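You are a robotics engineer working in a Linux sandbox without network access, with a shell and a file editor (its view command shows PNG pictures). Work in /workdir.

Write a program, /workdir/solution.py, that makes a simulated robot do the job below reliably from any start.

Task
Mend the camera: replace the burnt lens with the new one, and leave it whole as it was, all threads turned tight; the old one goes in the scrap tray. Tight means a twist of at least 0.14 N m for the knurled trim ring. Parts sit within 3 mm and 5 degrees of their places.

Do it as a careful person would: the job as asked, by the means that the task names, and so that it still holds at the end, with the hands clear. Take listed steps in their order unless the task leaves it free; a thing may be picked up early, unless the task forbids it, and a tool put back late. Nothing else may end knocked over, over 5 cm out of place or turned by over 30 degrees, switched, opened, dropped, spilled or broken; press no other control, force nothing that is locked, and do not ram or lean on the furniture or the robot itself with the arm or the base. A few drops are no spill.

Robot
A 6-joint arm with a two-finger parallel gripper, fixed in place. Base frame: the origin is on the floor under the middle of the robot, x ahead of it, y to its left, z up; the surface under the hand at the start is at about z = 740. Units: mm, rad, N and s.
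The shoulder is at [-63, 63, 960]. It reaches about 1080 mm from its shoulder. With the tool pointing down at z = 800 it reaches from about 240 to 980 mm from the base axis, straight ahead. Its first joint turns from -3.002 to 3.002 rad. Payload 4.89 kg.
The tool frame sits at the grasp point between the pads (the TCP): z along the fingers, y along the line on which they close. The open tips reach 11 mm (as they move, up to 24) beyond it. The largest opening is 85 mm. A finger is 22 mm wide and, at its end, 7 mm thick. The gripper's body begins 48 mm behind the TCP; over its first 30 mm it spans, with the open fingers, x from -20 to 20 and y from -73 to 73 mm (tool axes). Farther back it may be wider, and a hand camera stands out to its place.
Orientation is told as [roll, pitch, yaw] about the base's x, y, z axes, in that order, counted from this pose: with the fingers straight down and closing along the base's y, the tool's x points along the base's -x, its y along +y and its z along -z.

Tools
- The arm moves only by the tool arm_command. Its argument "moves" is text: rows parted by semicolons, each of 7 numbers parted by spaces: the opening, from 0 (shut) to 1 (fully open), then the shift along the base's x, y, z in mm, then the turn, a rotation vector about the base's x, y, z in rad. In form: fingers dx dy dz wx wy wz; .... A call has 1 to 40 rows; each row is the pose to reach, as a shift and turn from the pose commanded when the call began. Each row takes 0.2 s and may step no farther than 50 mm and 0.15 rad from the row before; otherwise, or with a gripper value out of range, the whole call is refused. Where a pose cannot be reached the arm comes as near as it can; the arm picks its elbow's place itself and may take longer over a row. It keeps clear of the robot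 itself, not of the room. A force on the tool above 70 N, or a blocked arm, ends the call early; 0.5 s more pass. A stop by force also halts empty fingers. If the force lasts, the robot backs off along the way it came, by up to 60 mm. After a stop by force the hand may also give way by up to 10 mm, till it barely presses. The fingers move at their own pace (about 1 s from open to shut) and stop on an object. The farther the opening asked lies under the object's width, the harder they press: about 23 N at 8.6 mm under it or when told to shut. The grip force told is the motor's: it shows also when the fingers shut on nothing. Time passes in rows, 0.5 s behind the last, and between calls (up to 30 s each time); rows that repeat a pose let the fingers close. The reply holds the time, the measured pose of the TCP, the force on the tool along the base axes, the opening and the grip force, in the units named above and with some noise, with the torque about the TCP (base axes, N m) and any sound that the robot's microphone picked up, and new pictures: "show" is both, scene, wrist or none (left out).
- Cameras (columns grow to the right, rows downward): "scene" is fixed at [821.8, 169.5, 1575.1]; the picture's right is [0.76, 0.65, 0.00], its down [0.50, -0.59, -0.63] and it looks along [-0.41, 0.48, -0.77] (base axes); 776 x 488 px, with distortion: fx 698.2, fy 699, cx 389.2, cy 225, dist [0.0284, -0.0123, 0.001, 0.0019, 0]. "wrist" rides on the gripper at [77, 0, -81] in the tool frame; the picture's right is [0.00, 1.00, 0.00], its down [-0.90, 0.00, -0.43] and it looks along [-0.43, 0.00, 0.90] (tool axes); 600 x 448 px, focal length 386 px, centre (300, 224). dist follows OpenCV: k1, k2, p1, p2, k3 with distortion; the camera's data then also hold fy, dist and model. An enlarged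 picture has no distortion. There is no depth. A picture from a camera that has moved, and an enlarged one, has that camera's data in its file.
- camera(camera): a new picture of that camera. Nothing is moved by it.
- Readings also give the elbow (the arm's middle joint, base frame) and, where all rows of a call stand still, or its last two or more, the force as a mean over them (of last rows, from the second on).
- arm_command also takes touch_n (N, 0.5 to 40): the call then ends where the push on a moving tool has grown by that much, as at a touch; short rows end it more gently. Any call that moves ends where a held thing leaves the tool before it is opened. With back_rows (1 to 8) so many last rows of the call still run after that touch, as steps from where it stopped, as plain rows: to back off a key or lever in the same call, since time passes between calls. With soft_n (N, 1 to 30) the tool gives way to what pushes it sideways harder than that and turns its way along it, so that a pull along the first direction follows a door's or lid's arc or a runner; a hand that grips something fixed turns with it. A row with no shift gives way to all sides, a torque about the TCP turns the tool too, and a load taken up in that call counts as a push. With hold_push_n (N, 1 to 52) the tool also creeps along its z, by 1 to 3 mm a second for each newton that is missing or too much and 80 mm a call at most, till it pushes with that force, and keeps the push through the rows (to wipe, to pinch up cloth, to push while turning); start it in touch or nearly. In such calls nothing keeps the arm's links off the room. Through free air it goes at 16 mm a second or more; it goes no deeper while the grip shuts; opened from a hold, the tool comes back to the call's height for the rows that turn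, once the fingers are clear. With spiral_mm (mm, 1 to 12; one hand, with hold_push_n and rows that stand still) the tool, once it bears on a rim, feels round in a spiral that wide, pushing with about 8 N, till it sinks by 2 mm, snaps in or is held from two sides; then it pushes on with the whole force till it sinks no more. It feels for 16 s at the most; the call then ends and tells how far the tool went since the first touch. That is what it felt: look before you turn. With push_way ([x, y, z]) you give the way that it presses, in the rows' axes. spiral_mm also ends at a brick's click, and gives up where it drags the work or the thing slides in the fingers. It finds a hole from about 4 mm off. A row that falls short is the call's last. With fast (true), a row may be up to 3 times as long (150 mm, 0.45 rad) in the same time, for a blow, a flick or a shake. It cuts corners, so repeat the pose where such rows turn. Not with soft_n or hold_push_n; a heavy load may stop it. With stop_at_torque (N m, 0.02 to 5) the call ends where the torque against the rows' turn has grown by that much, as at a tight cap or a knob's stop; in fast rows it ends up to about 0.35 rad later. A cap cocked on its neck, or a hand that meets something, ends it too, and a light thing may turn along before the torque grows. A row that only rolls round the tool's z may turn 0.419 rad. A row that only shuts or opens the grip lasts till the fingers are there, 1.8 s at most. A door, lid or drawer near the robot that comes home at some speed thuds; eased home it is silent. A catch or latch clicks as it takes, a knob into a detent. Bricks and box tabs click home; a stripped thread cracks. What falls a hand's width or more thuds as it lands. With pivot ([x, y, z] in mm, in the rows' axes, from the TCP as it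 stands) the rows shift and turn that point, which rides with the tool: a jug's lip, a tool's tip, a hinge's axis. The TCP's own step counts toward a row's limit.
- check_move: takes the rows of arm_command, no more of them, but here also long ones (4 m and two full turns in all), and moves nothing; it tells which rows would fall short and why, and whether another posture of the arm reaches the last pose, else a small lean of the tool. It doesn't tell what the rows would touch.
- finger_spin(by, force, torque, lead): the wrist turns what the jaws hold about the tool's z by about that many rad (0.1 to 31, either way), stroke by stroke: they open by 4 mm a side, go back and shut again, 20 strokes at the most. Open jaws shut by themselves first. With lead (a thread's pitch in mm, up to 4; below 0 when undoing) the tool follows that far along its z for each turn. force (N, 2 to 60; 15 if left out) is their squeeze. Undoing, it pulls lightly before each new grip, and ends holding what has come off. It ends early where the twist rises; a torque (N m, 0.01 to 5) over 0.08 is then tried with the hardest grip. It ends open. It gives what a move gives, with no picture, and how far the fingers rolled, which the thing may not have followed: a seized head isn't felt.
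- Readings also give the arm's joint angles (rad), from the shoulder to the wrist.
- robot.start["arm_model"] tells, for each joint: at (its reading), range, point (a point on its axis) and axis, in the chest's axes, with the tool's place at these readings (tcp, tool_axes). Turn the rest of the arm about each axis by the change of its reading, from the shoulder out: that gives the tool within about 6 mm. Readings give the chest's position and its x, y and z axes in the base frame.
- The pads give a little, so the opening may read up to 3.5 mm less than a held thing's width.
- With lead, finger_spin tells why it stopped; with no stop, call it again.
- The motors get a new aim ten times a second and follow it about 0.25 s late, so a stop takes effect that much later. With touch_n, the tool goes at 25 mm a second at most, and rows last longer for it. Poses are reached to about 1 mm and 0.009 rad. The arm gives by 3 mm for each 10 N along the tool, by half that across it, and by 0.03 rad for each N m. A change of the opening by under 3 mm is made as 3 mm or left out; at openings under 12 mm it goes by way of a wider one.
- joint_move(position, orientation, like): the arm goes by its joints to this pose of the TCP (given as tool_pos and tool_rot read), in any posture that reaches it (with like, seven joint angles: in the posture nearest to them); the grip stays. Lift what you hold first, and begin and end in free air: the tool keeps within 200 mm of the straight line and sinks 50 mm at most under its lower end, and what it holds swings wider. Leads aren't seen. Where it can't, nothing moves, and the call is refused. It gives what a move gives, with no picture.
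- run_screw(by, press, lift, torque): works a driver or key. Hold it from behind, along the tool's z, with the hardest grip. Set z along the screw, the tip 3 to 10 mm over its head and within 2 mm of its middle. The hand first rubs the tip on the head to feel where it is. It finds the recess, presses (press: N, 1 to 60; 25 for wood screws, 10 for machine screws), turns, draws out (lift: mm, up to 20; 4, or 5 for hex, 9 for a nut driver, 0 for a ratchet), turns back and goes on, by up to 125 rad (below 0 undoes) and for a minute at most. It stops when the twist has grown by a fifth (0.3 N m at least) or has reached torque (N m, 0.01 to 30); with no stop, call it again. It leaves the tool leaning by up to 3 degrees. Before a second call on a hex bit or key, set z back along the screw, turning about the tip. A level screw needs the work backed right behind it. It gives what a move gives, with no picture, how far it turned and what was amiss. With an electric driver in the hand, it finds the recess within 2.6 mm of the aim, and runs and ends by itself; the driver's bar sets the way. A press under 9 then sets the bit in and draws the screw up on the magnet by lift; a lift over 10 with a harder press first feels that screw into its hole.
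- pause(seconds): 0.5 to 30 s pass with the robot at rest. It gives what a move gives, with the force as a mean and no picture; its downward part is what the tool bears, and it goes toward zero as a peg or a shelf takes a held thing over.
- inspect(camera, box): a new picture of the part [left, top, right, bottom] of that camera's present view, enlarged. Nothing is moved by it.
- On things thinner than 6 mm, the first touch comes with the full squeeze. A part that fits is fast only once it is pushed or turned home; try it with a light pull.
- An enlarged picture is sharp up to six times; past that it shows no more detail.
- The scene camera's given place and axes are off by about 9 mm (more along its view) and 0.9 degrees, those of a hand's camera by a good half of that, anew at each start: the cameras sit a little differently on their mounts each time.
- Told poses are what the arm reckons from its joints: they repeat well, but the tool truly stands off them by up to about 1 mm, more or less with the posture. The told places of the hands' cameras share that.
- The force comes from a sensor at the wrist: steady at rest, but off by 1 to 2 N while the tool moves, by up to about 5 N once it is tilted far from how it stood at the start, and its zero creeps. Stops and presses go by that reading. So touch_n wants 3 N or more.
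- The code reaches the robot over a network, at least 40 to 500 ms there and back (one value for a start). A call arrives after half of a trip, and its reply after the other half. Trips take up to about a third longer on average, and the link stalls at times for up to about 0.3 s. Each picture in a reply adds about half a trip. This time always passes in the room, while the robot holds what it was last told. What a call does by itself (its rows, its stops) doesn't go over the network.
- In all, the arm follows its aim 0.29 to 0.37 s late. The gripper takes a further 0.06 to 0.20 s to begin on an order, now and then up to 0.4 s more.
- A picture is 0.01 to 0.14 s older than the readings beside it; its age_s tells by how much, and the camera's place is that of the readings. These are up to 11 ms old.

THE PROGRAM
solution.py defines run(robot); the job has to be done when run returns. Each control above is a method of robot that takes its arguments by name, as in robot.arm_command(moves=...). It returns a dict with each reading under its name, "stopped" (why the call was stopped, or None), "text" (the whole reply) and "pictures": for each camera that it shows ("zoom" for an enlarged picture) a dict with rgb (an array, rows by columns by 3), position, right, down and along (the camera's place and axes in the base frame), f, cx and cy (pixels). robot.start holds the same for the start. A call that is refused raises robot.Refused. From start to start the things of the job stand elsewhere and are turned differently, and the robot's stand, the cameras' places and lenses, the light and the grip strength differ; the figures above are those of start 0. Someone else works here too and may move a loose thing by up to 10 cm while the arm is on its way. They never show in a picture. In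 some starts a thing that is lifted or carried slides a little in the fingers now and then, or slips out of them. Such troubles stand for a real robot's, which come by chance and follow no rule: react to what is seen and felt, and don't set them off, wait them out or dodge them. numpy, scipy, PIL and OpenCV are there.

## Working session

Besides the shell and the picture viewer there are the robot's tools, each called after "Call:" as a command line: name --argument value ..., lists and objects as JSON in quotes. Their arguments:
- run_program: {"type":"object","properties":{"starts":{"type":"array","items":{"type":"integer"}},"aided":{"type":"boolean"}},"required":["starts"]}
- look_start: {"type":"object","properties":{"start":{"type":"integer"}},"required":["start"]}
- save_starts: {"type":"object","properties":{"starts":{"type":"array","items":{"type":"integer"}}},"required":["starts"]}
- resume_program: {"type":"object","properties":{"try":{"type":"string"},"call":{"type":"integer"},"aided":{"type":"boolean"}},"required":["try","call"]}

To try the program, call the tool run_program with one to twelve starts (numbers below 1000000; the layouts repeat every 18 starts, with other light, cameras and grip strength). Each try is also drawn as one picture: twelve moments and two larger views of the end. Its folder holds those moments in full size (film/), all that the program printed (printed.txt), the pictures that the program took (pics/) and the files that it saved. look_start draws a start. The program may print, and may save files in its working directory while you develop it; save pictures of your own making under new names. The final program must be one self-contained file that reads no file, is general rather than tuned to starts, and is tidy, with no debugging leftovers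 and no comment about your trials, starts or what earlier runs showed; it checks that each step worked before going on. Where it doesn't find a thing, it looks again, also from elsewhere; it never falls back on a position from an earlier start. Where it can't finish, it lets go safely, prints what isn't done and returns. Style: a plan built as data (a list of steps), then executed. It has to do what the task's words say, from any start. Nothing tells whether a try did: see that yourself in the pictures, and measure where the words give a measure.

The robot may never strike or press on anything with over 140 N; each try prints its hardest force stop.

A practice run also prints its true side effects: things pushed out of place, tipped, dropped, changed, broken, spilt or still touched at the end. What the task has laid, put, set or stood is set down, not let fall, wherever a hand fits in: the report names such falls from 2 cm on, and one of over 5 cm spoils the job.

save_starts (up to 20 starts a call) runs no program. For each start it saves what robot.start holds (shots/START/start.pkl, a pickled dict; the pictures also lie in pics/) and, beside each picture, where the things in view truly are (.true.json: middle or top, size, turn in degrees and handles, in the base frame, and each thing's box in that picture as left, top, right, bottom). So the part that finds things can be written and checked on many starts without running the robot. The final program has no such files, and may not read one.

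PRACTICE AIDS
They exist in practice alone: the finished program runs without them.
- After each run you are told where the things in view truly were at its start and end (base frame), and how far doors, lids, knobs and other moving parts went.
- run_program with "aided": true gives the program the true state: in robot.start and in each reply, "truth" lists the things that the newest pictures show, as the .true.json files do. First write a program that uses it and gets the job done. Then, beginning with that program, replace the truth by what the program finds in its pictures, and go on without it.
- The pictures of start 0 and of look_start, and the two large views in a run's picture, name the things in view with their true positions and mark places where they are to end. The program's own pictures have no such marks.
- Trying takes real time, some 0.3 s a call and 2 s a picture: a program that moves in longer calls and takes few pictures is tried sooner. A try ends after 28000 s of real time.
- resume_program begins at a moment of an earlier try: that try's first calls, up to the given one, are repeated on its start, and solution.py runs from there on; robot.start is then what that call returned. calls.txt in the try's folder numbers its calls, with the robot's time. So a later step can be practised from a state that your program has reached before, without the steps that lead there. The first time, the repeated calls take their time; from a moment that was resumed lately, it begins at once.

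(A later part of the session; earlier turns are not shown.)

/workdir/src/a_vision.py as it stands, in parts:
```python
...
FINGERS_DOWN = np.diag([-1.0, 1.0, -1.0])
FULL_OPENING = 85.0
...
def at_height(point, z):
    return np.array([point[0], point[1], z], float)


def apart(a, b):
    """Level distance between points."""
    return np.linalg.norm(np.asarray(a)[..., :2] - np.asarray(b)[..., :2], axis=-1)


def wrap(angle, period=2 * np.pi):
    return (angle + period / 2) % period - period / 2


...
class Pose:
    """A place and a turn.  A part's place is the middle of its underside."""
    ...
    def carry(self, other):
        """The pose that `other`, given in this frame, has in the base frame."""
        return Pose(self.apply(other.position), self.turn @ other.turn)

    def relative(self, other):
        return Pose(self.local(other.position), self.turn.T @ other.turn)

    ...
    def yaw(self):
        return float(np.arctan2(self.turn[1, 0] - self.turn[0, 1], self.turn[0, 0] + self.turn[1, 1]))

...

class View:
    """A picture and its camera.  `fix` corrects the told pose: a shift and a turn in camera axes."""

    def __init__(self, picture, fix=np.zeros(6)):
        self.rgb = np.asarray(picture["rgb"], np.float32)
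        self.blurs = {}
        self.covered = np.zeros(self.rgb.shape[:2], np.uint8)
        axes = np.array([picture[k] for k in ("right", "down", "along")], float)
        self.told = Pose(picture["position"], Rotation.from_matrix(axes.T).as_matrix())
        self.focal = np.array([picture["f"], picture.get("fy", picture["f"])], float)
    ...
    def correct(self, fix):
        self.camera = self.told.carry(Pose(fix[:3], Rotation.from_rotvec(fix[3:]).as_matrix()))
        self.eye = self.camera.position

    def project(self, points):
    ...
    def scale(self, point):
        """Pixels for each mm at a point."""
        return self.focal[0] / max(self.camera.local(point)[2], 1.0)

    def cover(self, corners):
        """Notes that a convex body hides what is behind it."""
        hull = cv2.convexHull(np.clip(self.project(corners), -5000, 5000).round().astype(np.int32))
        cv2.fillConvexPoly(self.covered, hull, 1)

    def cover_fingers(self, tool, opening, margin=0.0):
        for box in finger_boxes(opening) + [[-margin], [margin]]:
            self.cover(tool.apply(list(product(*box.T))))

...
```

View /workdir/pics/m.png

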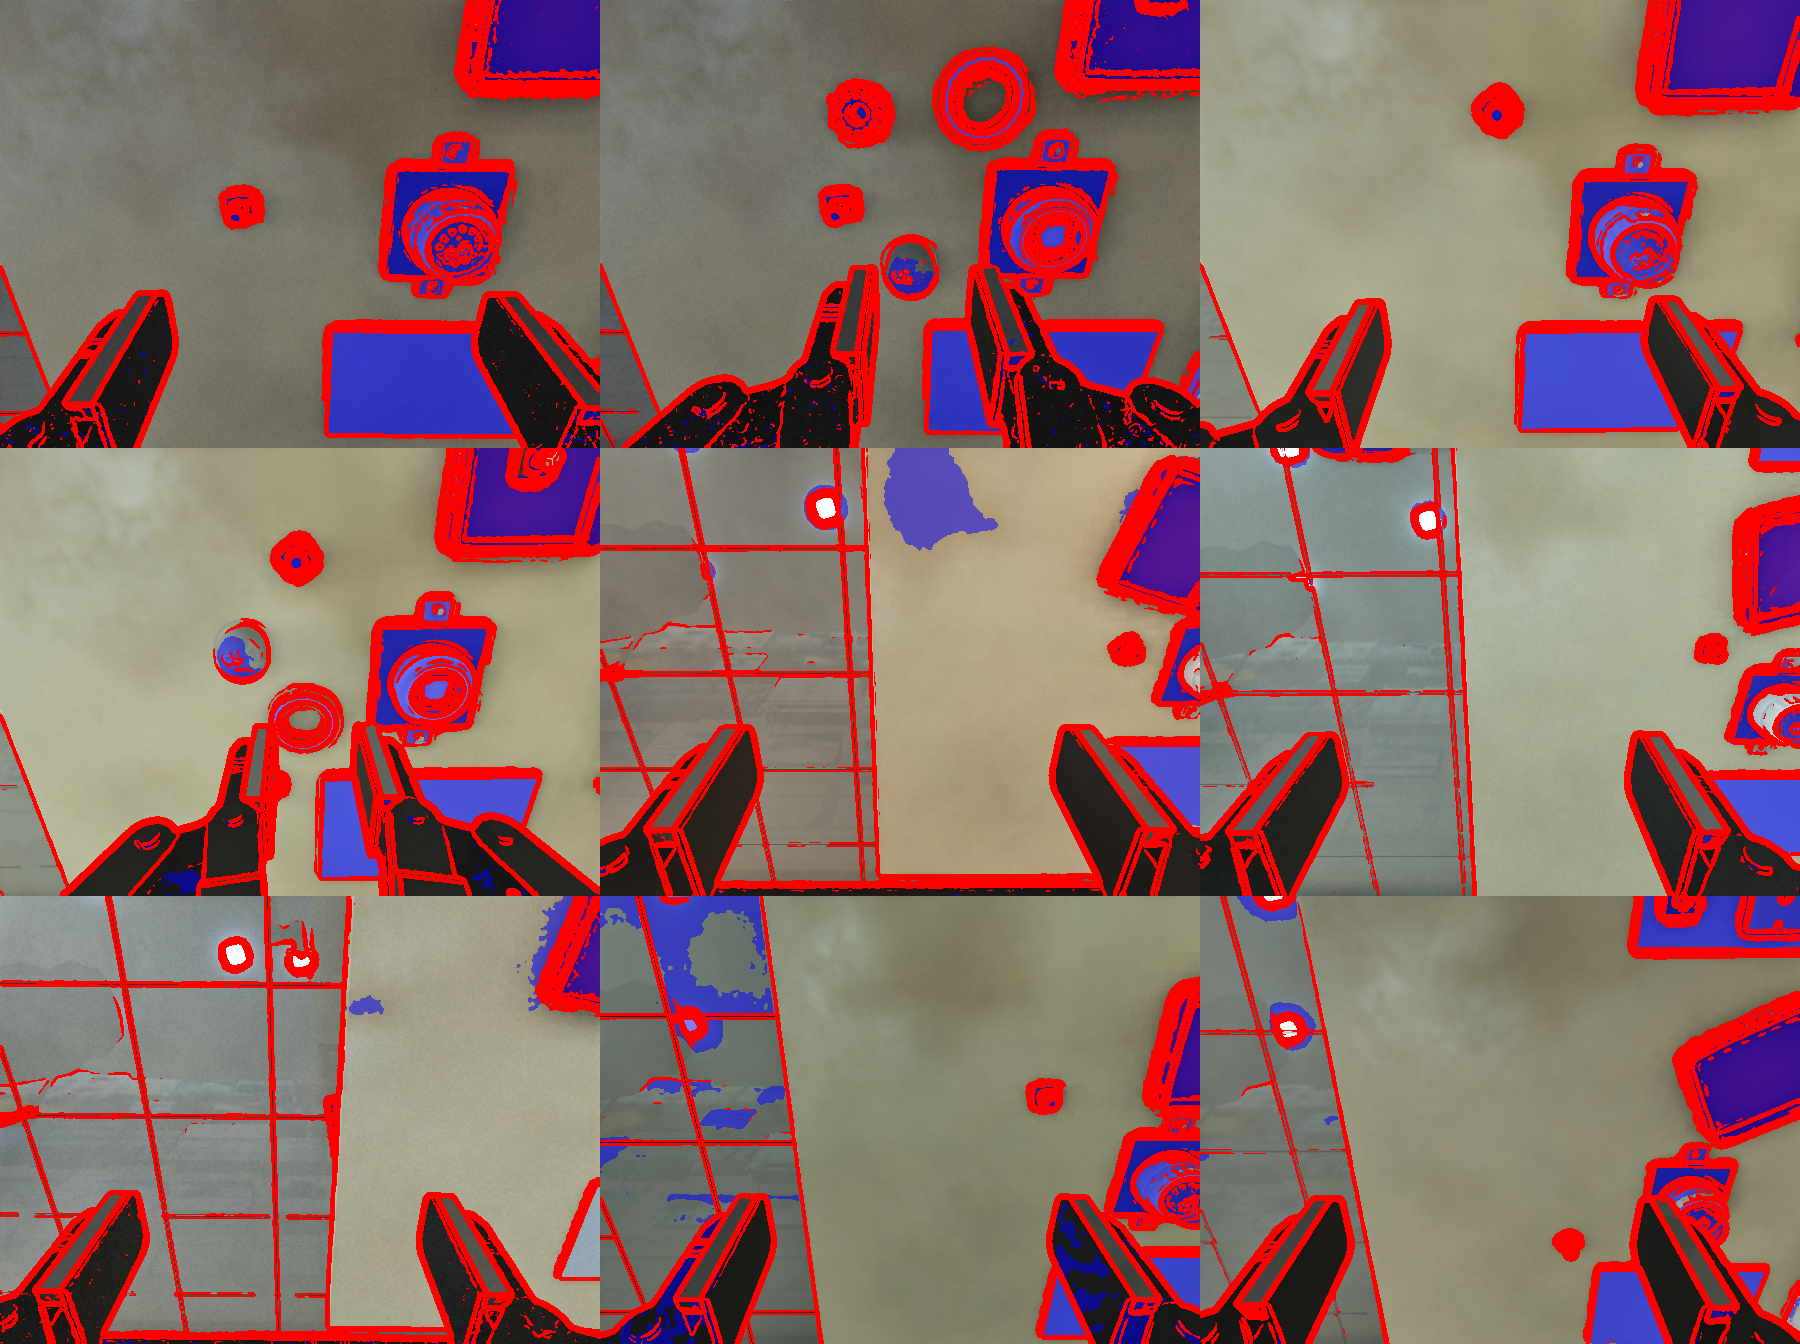

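```bash
cd /workdir && cat > src/b_arm.py <<'E'


# ---------------------------------------------------------------- the arm

class Trouble(Exception):
    """A step has not worked out and is to be tried afresh."""


class Arm:
    """Moves to poses in the base frame.  `aim` is the commanded roll, pitch and unwrapped yaw."""

    def __init__(self, robot):
        self.robot = robot
        self.opening = FULL_OPENING
        self.held_width = None
        self.note(robot.start)
        self.take_aim()

    def note(self, reply):
        self.reply, self.gap = reply, float(reply["opening"])
        self.position = np.array(reply["tool_pos"], float)
        self.tool = tool_pose(self.position, reply["tool_rot"])
        self.force = np.array(reply.get("mean force", reply["force"]), float)

    def take_aim(self):
        joints = self.reply["joint angles"]
        wound = joints[0] - joints[-1]
        self.aim = np.array(self.reply["tool_rot"], float)
        self.aim[2] = wound + wrap(self.aim[2] - wound)

    def rows(self, shift, turn, count):
        start = Rotation.from_euler("xyz", self.aim).inv()
        for share in np.arange(1, count + 1) / count:
            rotation = (Rotation.from_euler("xyz", self.aim + share * turn) * start).as_rotvec()
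            yield " ".join(f"{value:.4f}" for value in (self.opening / FULL_OPENING, *(share * shift), *rotation))

    def move(self, position=None, aim=None, pace=35.0, touch=None):
        """Goes in a straight line, `pace` mm a row.  Tells whether something stopped the tool."""
        while True:
            shift = np.zeros(3) if position is None else position - self.position
            turn = np.zeros(3) if aim is None else aim - self.aim
            count = int(np.ceil(max(1, np.linalg.norm(shift) / pace, np.abs(turn).sum() / 0.14)))
            share = min(1.0, (20 if turn.any() else 38) / count)
            rows = list(self.rows(share * shift, share * turn, round(share * count)))
            options = {"touch_n": touch} if touch else {}
            self.note(self.robot.arm_command(moves=";".join(rows + rows[-1:]), **options))
            self.aim = self.aim + share * turn
            if self.reply["stopped"] and turn.any():
                self.take_aim()
            if self.held_width and self.gap < self.held_width - 5:
                self.held_width = None
                raise Trouble("the part has slipped out of the fingers")
            if self.reply["stopped"] or share == 1:
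                return bool(self.reply["stopped"])

    def go(self, position=None, aim=None, pace=35.0):
        """A move through free air."""
        if self.move(position, aim, pace):
            raise Trouble(f"the arm was stopped: {self.reply['stopped']}")

    def settle(self, position, aim=None):
        """Goes to a place and takes up the play in the joints."""
        self.go(position, aim, pace=15)
        for _ in range(4):
            if apart(position, self.position) < 0.25:
                break
            self.go(at_height(position, self.position[2]))

    def lower(self, position, pace=1.0, touch=3.5, leg=5.0):
        """Feels its way down, steering back to the line after each leg.  Tells whether it touched."""
        legs = int(np.ceil(max(1, (self.position[2] - position[2]) / leg)))
        for height in np.linspace(self.position[2], position[2], legs + 1)[1:]:
            if self.move(at_height(position, height), pace=pace, touch=touch):
                return True
        return False

    def set_fingers(self, opening):
        self.opening, self.held_width = opening, None
        self.move()

    def spin(self, **options):
        self.note(self.robot.finger_spin(**options))
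        self.take_aim()
        return self.reply["stopped"]

    def reaches(self, position):
        row = " ".join(f"{value:.1f}" for value in (1, *(position - self.position), 0, 0, 0))
        return "short" not in self.robot.check_move(moves=row)["text"]


class WristCamera:
    """Takes views that are corrected by the calibration and leave out what the fingers hide."""

    def __init__(self, arm):
        self.arm, self.fix = arm, np.zeros(6)
        self.blank = View(arm.robot.start["pictures"]["wrist"])
        self.mount = arm.tool.relative(self.blank.told)

    def view(self, picture, margin):
        view = View(picture, self.fix)
        view.cover_fingers(self.arm.tool, self.arm.gap, margin)
        return view

    def wide(self, margin=3.0):
        return self.view(self.arm.robot.camera(camera="wrist")["pictures"]["wrist"], margin)

    def close_up(self, point, radius, margin=0.0):
        self.blank.told = self.arm.tool.carry(self.mount)
        self.blank.correct(self.fix)
        reply = self.arm.robot.inspect(camera="wrist", box=self.blank.box(point, radius))
        return self.view(reply["pictures"]["zoom"], margin)
E
python3 - <<'E'
s=open('/workdir/src/a_vision.py').read()
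s=s.replace('''    def cover(self, corners):''','''    def box(self, point, radius):
        """The part of the frame that is to be enlarged to show a point's surroundings."""
        size = np.array(self.rgb.shape[1::-1])
        half = size * np.clip(radius * self.scale(point) / size[1], 1 / 12, 1 / 2)
        middle = np.clip(self.project(point), half, size - half)
        return [int(value) for value in (*(middle - half), *(middle + half))]

    def cover(self, corners):''')
s=s.replace('''class View:
''','''def tool_pose(position, angles):
    return Pose(position, Rotation.from_euler("xyz", angles).as_matrix() @ FINGERS_DOWN)


class View:
''')
open('/workdir/src/a_vision.py','w').write(s)
E
cat > exp8.py <<'E'
def run(robot):
    a=Arm(robot)
    for p in ([560,760,850.],[560,760,950.],[760,760,800.],[400,500,800.]):
        row = " ".join(f"{value:.1f}" for value in (1, *(np.array(p) - a.position), 0, 0, 0))
        r=robot.check_move(moves=row);print({k:v for k,v in r.items()})
    a.go(np.array([450,500,900.]),np.array([0,0,.9]))
    print(a.reply['text'])
    a.set_fingers(30);print(a.reply['text'])
    a.go(np.array([450,500,800.]));f0=a.force
    print(a.lower(np.array([450,500,755.]),pace=4,leg=40),a.reply['text'],f0)
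    a.move();print(a.reply['text'])
    a.move(a.position+[0,0,3]);print(a.reply['text'])
    print(a.lower(np.array([450,500,755.]),pace=.5,leg=40,touch=3),a.reply['text'],f0)
    a.move();print(a.reply['text'])
    a.go(np.array([560,760,950.]));print(a.reply['text'])
    a.go(np.array([560,760,850.]));print(a.reply['text'])
E
cat src/a_vision.py src/b_arm.py exp8.py > solution.py
```

```text
(no output)
```

Call:
run_program --starts '[14]' --aided true

```text
start 14: the program ran to its end; ended at 24 s after 15 calls; force stops 0; side effects: none; picture: runs/011_start14/film.png
truly, at the start (base frame, mm): new lens middle [456.0, 645.0, 752.0], turned -51.0 degrees; lamp ring middle [560.0, 760.0, 776.0], turned 0.0 degrees; clear dome middle [560.0, 760.0, 792.0], turned 0.0 degrees; knurled trim ring middle [560.0, 760.0, 774.0], turned 0.0 degrees; burnt lens middle [560.0, 760.0, 778.0], turned 0.0 degrees; wdc scrap top [390.0, 810.0, 744.0], turned 0.0 degrees
truly, at the end (base frame, mm): new lens middle [456.0, 645.0, 752.0], turned -51.0 degrees; lamp ring middle [560.0, 760.0, 776.0], turned 0.0 degrees; clear dome middle [560.0, 760.0, 792.0], turned 0.0 degrees; knurled trim ring middle [560.0, 760.0, 774.0], turned 0.0 degrees; burnt lens middle [560.0, 760.0, 778.0], turned 0.0 degrees; wdc scrap top [390.0, 810.0, 744.0], turned 0.0 degrees; scrap tray middle [390.0, 810.0, 753.0], turned 0.0 degrees; camera parts holder middle [745.0, 780.0, 743.0], turned 0.0 degrees; leaflet middle [475.0, 1032.0, 873.0], turned 5.0 degrees; switch plate middle [210.0, 770.0, 756.0], turned 0.0 degrees; keypad board middle [210.0, 690.0, 764.0], turned 0.0 degrees; plate holder middle [210.0, 770.0, 747.0], turned 0.0 degrees; volume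 knob middle [210.0, 845.0, 753.0], turned 0.0 degrees
of: [3.142, -2.793]
chest position: [-0.0, 0.1, 959.8]
chest axes: [[1.0, 0.0, 0.0], [0.0, 1.0, 0.0], [0.0, 0.0, 1.0]]
time_s: 14.6
tool_pos: [450.4, 500.5, 766.8]
tool_rot: [-0.002, 0.0, 0.899]
force: [0.1, -0.6, 0.2]
torque: [0.1, 0.03, -0.01]
opening: 30.0
grip_force: 0.1
joint angles: [0.696, 0.648, 0.0, 1.756, 2.405, 1.573, -0.202]
elbow: [252.1, 170.0, 1299.0]
joints allow a turn about the tool's z of: [3.142, -2.793]
chest position: [-0.0, 0.1, 959.8]
chest axes: [[1.0, 0.0, 0.0], [0.0, 1.0, 0.0], [0.0, 0.0, 1.0]]
True time_s: 17.5
tool_pos: [450.1, 500.3, 763.7]
tool_rot: [-0.002, 0.0, 0.899]
force: [0.3, -0.2, 0.5]
torque: [0.02, 0.08, 0.0]
opening: 30.0
grip_force: 0.0
joint angles: [0.696, 0.653, 0.0, 1.758, 2.41, 1.573, -0.202]
elbow: [254.0, 171.1, 1297.0]
joints allow a turn about the tool's z of: [3.142, -2.793]
chest position: [-0.0, 0.1, 959.8]
chest axes: [[1.0, 0.0, 0.0], [0.0, 1.0, 0.0], [0.0, 0.0, 1.0]]
stopped in row 11: the force on the tool changed by as much as was asked; the commanded pose now lies on the row's line, as far along as the tool got [ 0.2 -0.3  0.7]
time_s: 18.8
tool_pos: [450.2, 500.4, 763.7]
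tool_rot: [-0.002, 0.0, 0.899]
force: [0.0, -0.4, 0.5]
mean force: [0.0, -0.25, 0.39]
torque: [0.04, 0.03, 0.01]
opening: 30.0
grip_force: 0.1
joint angles: [0.696, 0.654, 0.0, 1.758, 2.412, 1.573, -0.202]
elbow: [254.0, 171.1, 1297.0]
joints allow a turn about the tool's z of: [3.142, -2.793]
chest position: [-0.0, 0.1, 959.8]
chest axes: [[1.0, 0.0, 0.0], [0.0, 1.0, 0.0], [0.0, 0.0, 1.0]]
time_s: 21.9
tool_pos: [554.6, 747.4, 941.6]
tool_rot: [-0.002, -0.002, 0.899]
force: [-0.2, -0.1, -0.5]
torque: [0.0, -0.02, 0.0]
opening: 30.0
grip_force: 0.0
joint angles: [0.836, 1.279, 0.0, 0.03, 1.312, 1.573, -0.063]
elbow: [328.1, 307.1, 1082.0]
out of reach, approached as far as the arm can: row 10 (row 10: joint 3 at its end (1 is at the shoulder); short by 15.0 mm and 0.0 rad)
joints allow a turn about the tool's z of: [2.967, -2.967]
chest position: [-0.0, 0.1, 959.8]
chest axes: [[1.0, 0.0, 0.0], [0.0, 1.0, 0.0], [0.0, 0.0, 1.0]]
time_s: 23.6
tool_pos: [560.3, 760.0, 849.8]
tool_rot: [-0.002, 0.0, 0.899]
force: [0.1, 0.3, 0.2]
torque: [-0.05, 0.03, 0.02]
opening: 30.0
grip_force: 0.1
joint angles: [0.841, 1.288, 0.0, 0.248, 1.536, 1.573, -0.058]
elbow: [327.0, 309.2, 1078.1]
joints allow a turn about the tool's z of: [2.967, -2.967]
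chest position: [-0.0, 0.1, 959.8]
chest axes: [[1.0, 0.0, 0.0], [0.0, 1.0, 0.0], [0.0, 0.0, 1.0]]
```

```bash
cd /workdir && head -c 2600 runs/011_start14/printed.txt; ls runs/011_start14; cat runs/011_start14/calls.txt | cut -c1-150
```

```text
{'stopped': None, 'text': 'every row is in reach', 'every row is in reach': '', 'truth': [{'name': 'new lens', 'centre': [456.0, 645.0, 752.0], 'size': [24.0, 24.0, 24.0], 'yaw': -51.0, 'tilt': 0, 'foot_top_z': [740.0, 764.0]}, {'name': 'lamp ring', 'centre': [560.0, 760.0, 776.0], 'size': [38.0, 38.0, 8.0], 'yaw': 0.0, 'tilt': 0, 'foot_top_z': [772.0, 780.0]}, {'name': 'clear dome', 'centre': [560.0, 760.0, 792.0], 'size': [51.0, 51.0, 40.0], 'yaw': 0.0, 'tilt': 0, 'foot_top_z': [772.0, 811.0]}, {'name': 'knurled trim ring', 'centre': [560.0, 760.0, 774.0], 'size': [59.0, 59.0, 14.0], 'yaw': 0.0, 'tilt': 0, 'foot_top_z': [767.0, 781.0]}, {'name': 'burnt lens', 'centre': [560.0, 760.0, 778.0], 'size': [24.0, 24.0, 24.0], 'yaw': 0.0, 'tilt': 0, 'foot_top_z': [766.0, 790.0]}, {'name': 'wdc scrap', 'top': [390.0, 810.0, 744.0], 'size': [114.0, 104.0], 'yaw': 0.0}], 'pictures': {}}
{'stopped': None, 'text': 'would fall short: row 1 (row 1: joint 3 at its end (1 is at the shoulder); short by 20.0 mm and 0.0 rad; no clear posture reaches the last pose from here; it does with the tool turned by [0.524, 0.0, 0.0] rad about the base axes)', 'would fall short': 'row 1 (row 1: joint 3 at its end (1 is at the shoulder); short by 20.0 mm and 0.0 rad; no clear posture reaches the last pose from here; it does with the tool turned by [0.524, 0.0, 0.0] rad about the base axes)', 'truth': [{'name': 'new lens', 'centre': [456.0, 645.0, 752.0], 'size': [24.0, 24.0, 24.0], 'yaw': -51.0, 'tilt': 0, 'foot_top_z': [740.0, 764.0]}, {'name': 'lamp ring',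 'centre': [560.0, 760.0, 776.0], 'size': [38.0, 38.0, 8.0], 'yaw': 0.0, 'tilt': 0, 'foot_top_z': [772.0, 780.0]}, {'name': 'clear dome', 'centre': [560.0, 760.0, 792.0], 'size': [51.0, 51.0, 40.0], 'yaw': 0.0, 'tilt': 0, 'foot_top_z': [772.0, 811.0]}, {'name': 'knurled trim ring', 'centre': [560.0, 760.0, 774.0], 'size': [59.0, 59.0, 14.0], 'yaw': 0.0, 'tilt': 0, 'foot_top_z': [767.0, 781.0]}, {'name': 'burnt lens', 'centre': [560.0, 760.0, 778.0], 'size': [24.0, 24.0, 24.0], 'yaw': 0.0, 'tilt': 0, 'foot_top_z': [766.0, 790.0]}, {'name': 'wdc scrap', 'top': [390.0, 810.0, 744.0], 'size': [114.0, 104.0], 'yaw': 0.0}], 'pictures': {}}
{'stopped': None, 'text': 'would fall short: row 1 (row 1: joint 3 at its end (1 is at the shoulder); short by 138.0 mm and 0.0 rad; no clear posture reaches the last pose from here)', 'would fall short': 'row 1 (row 1: joint 3 at its end (1 is at the shoulder); short by 138.0 mm and 0.0 rad; no clear posture reaches the last pose from here)', 'truth': [{'name': 'new lens', 'centre': [456.0, 645.0, 75calls.txt
film
film.png
pics
printed.txt
solution.py
1 0.1 s check_move
2 0.3 s check_move
3 0.6 s check_move
4 0.8 s check_move
5 4.0 s arm_command
6 6.1 s arm_command
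7 7.8 s arm_command
8 10.0 s arm_command
9 11.9 s arm_command
10 13.2 s arm_command
11 14.6 s arm_command
12 17.5 s arm_command
13 18.8 s arm_command
14 21.9 s arm_command
15 23.6 s arm_command
```

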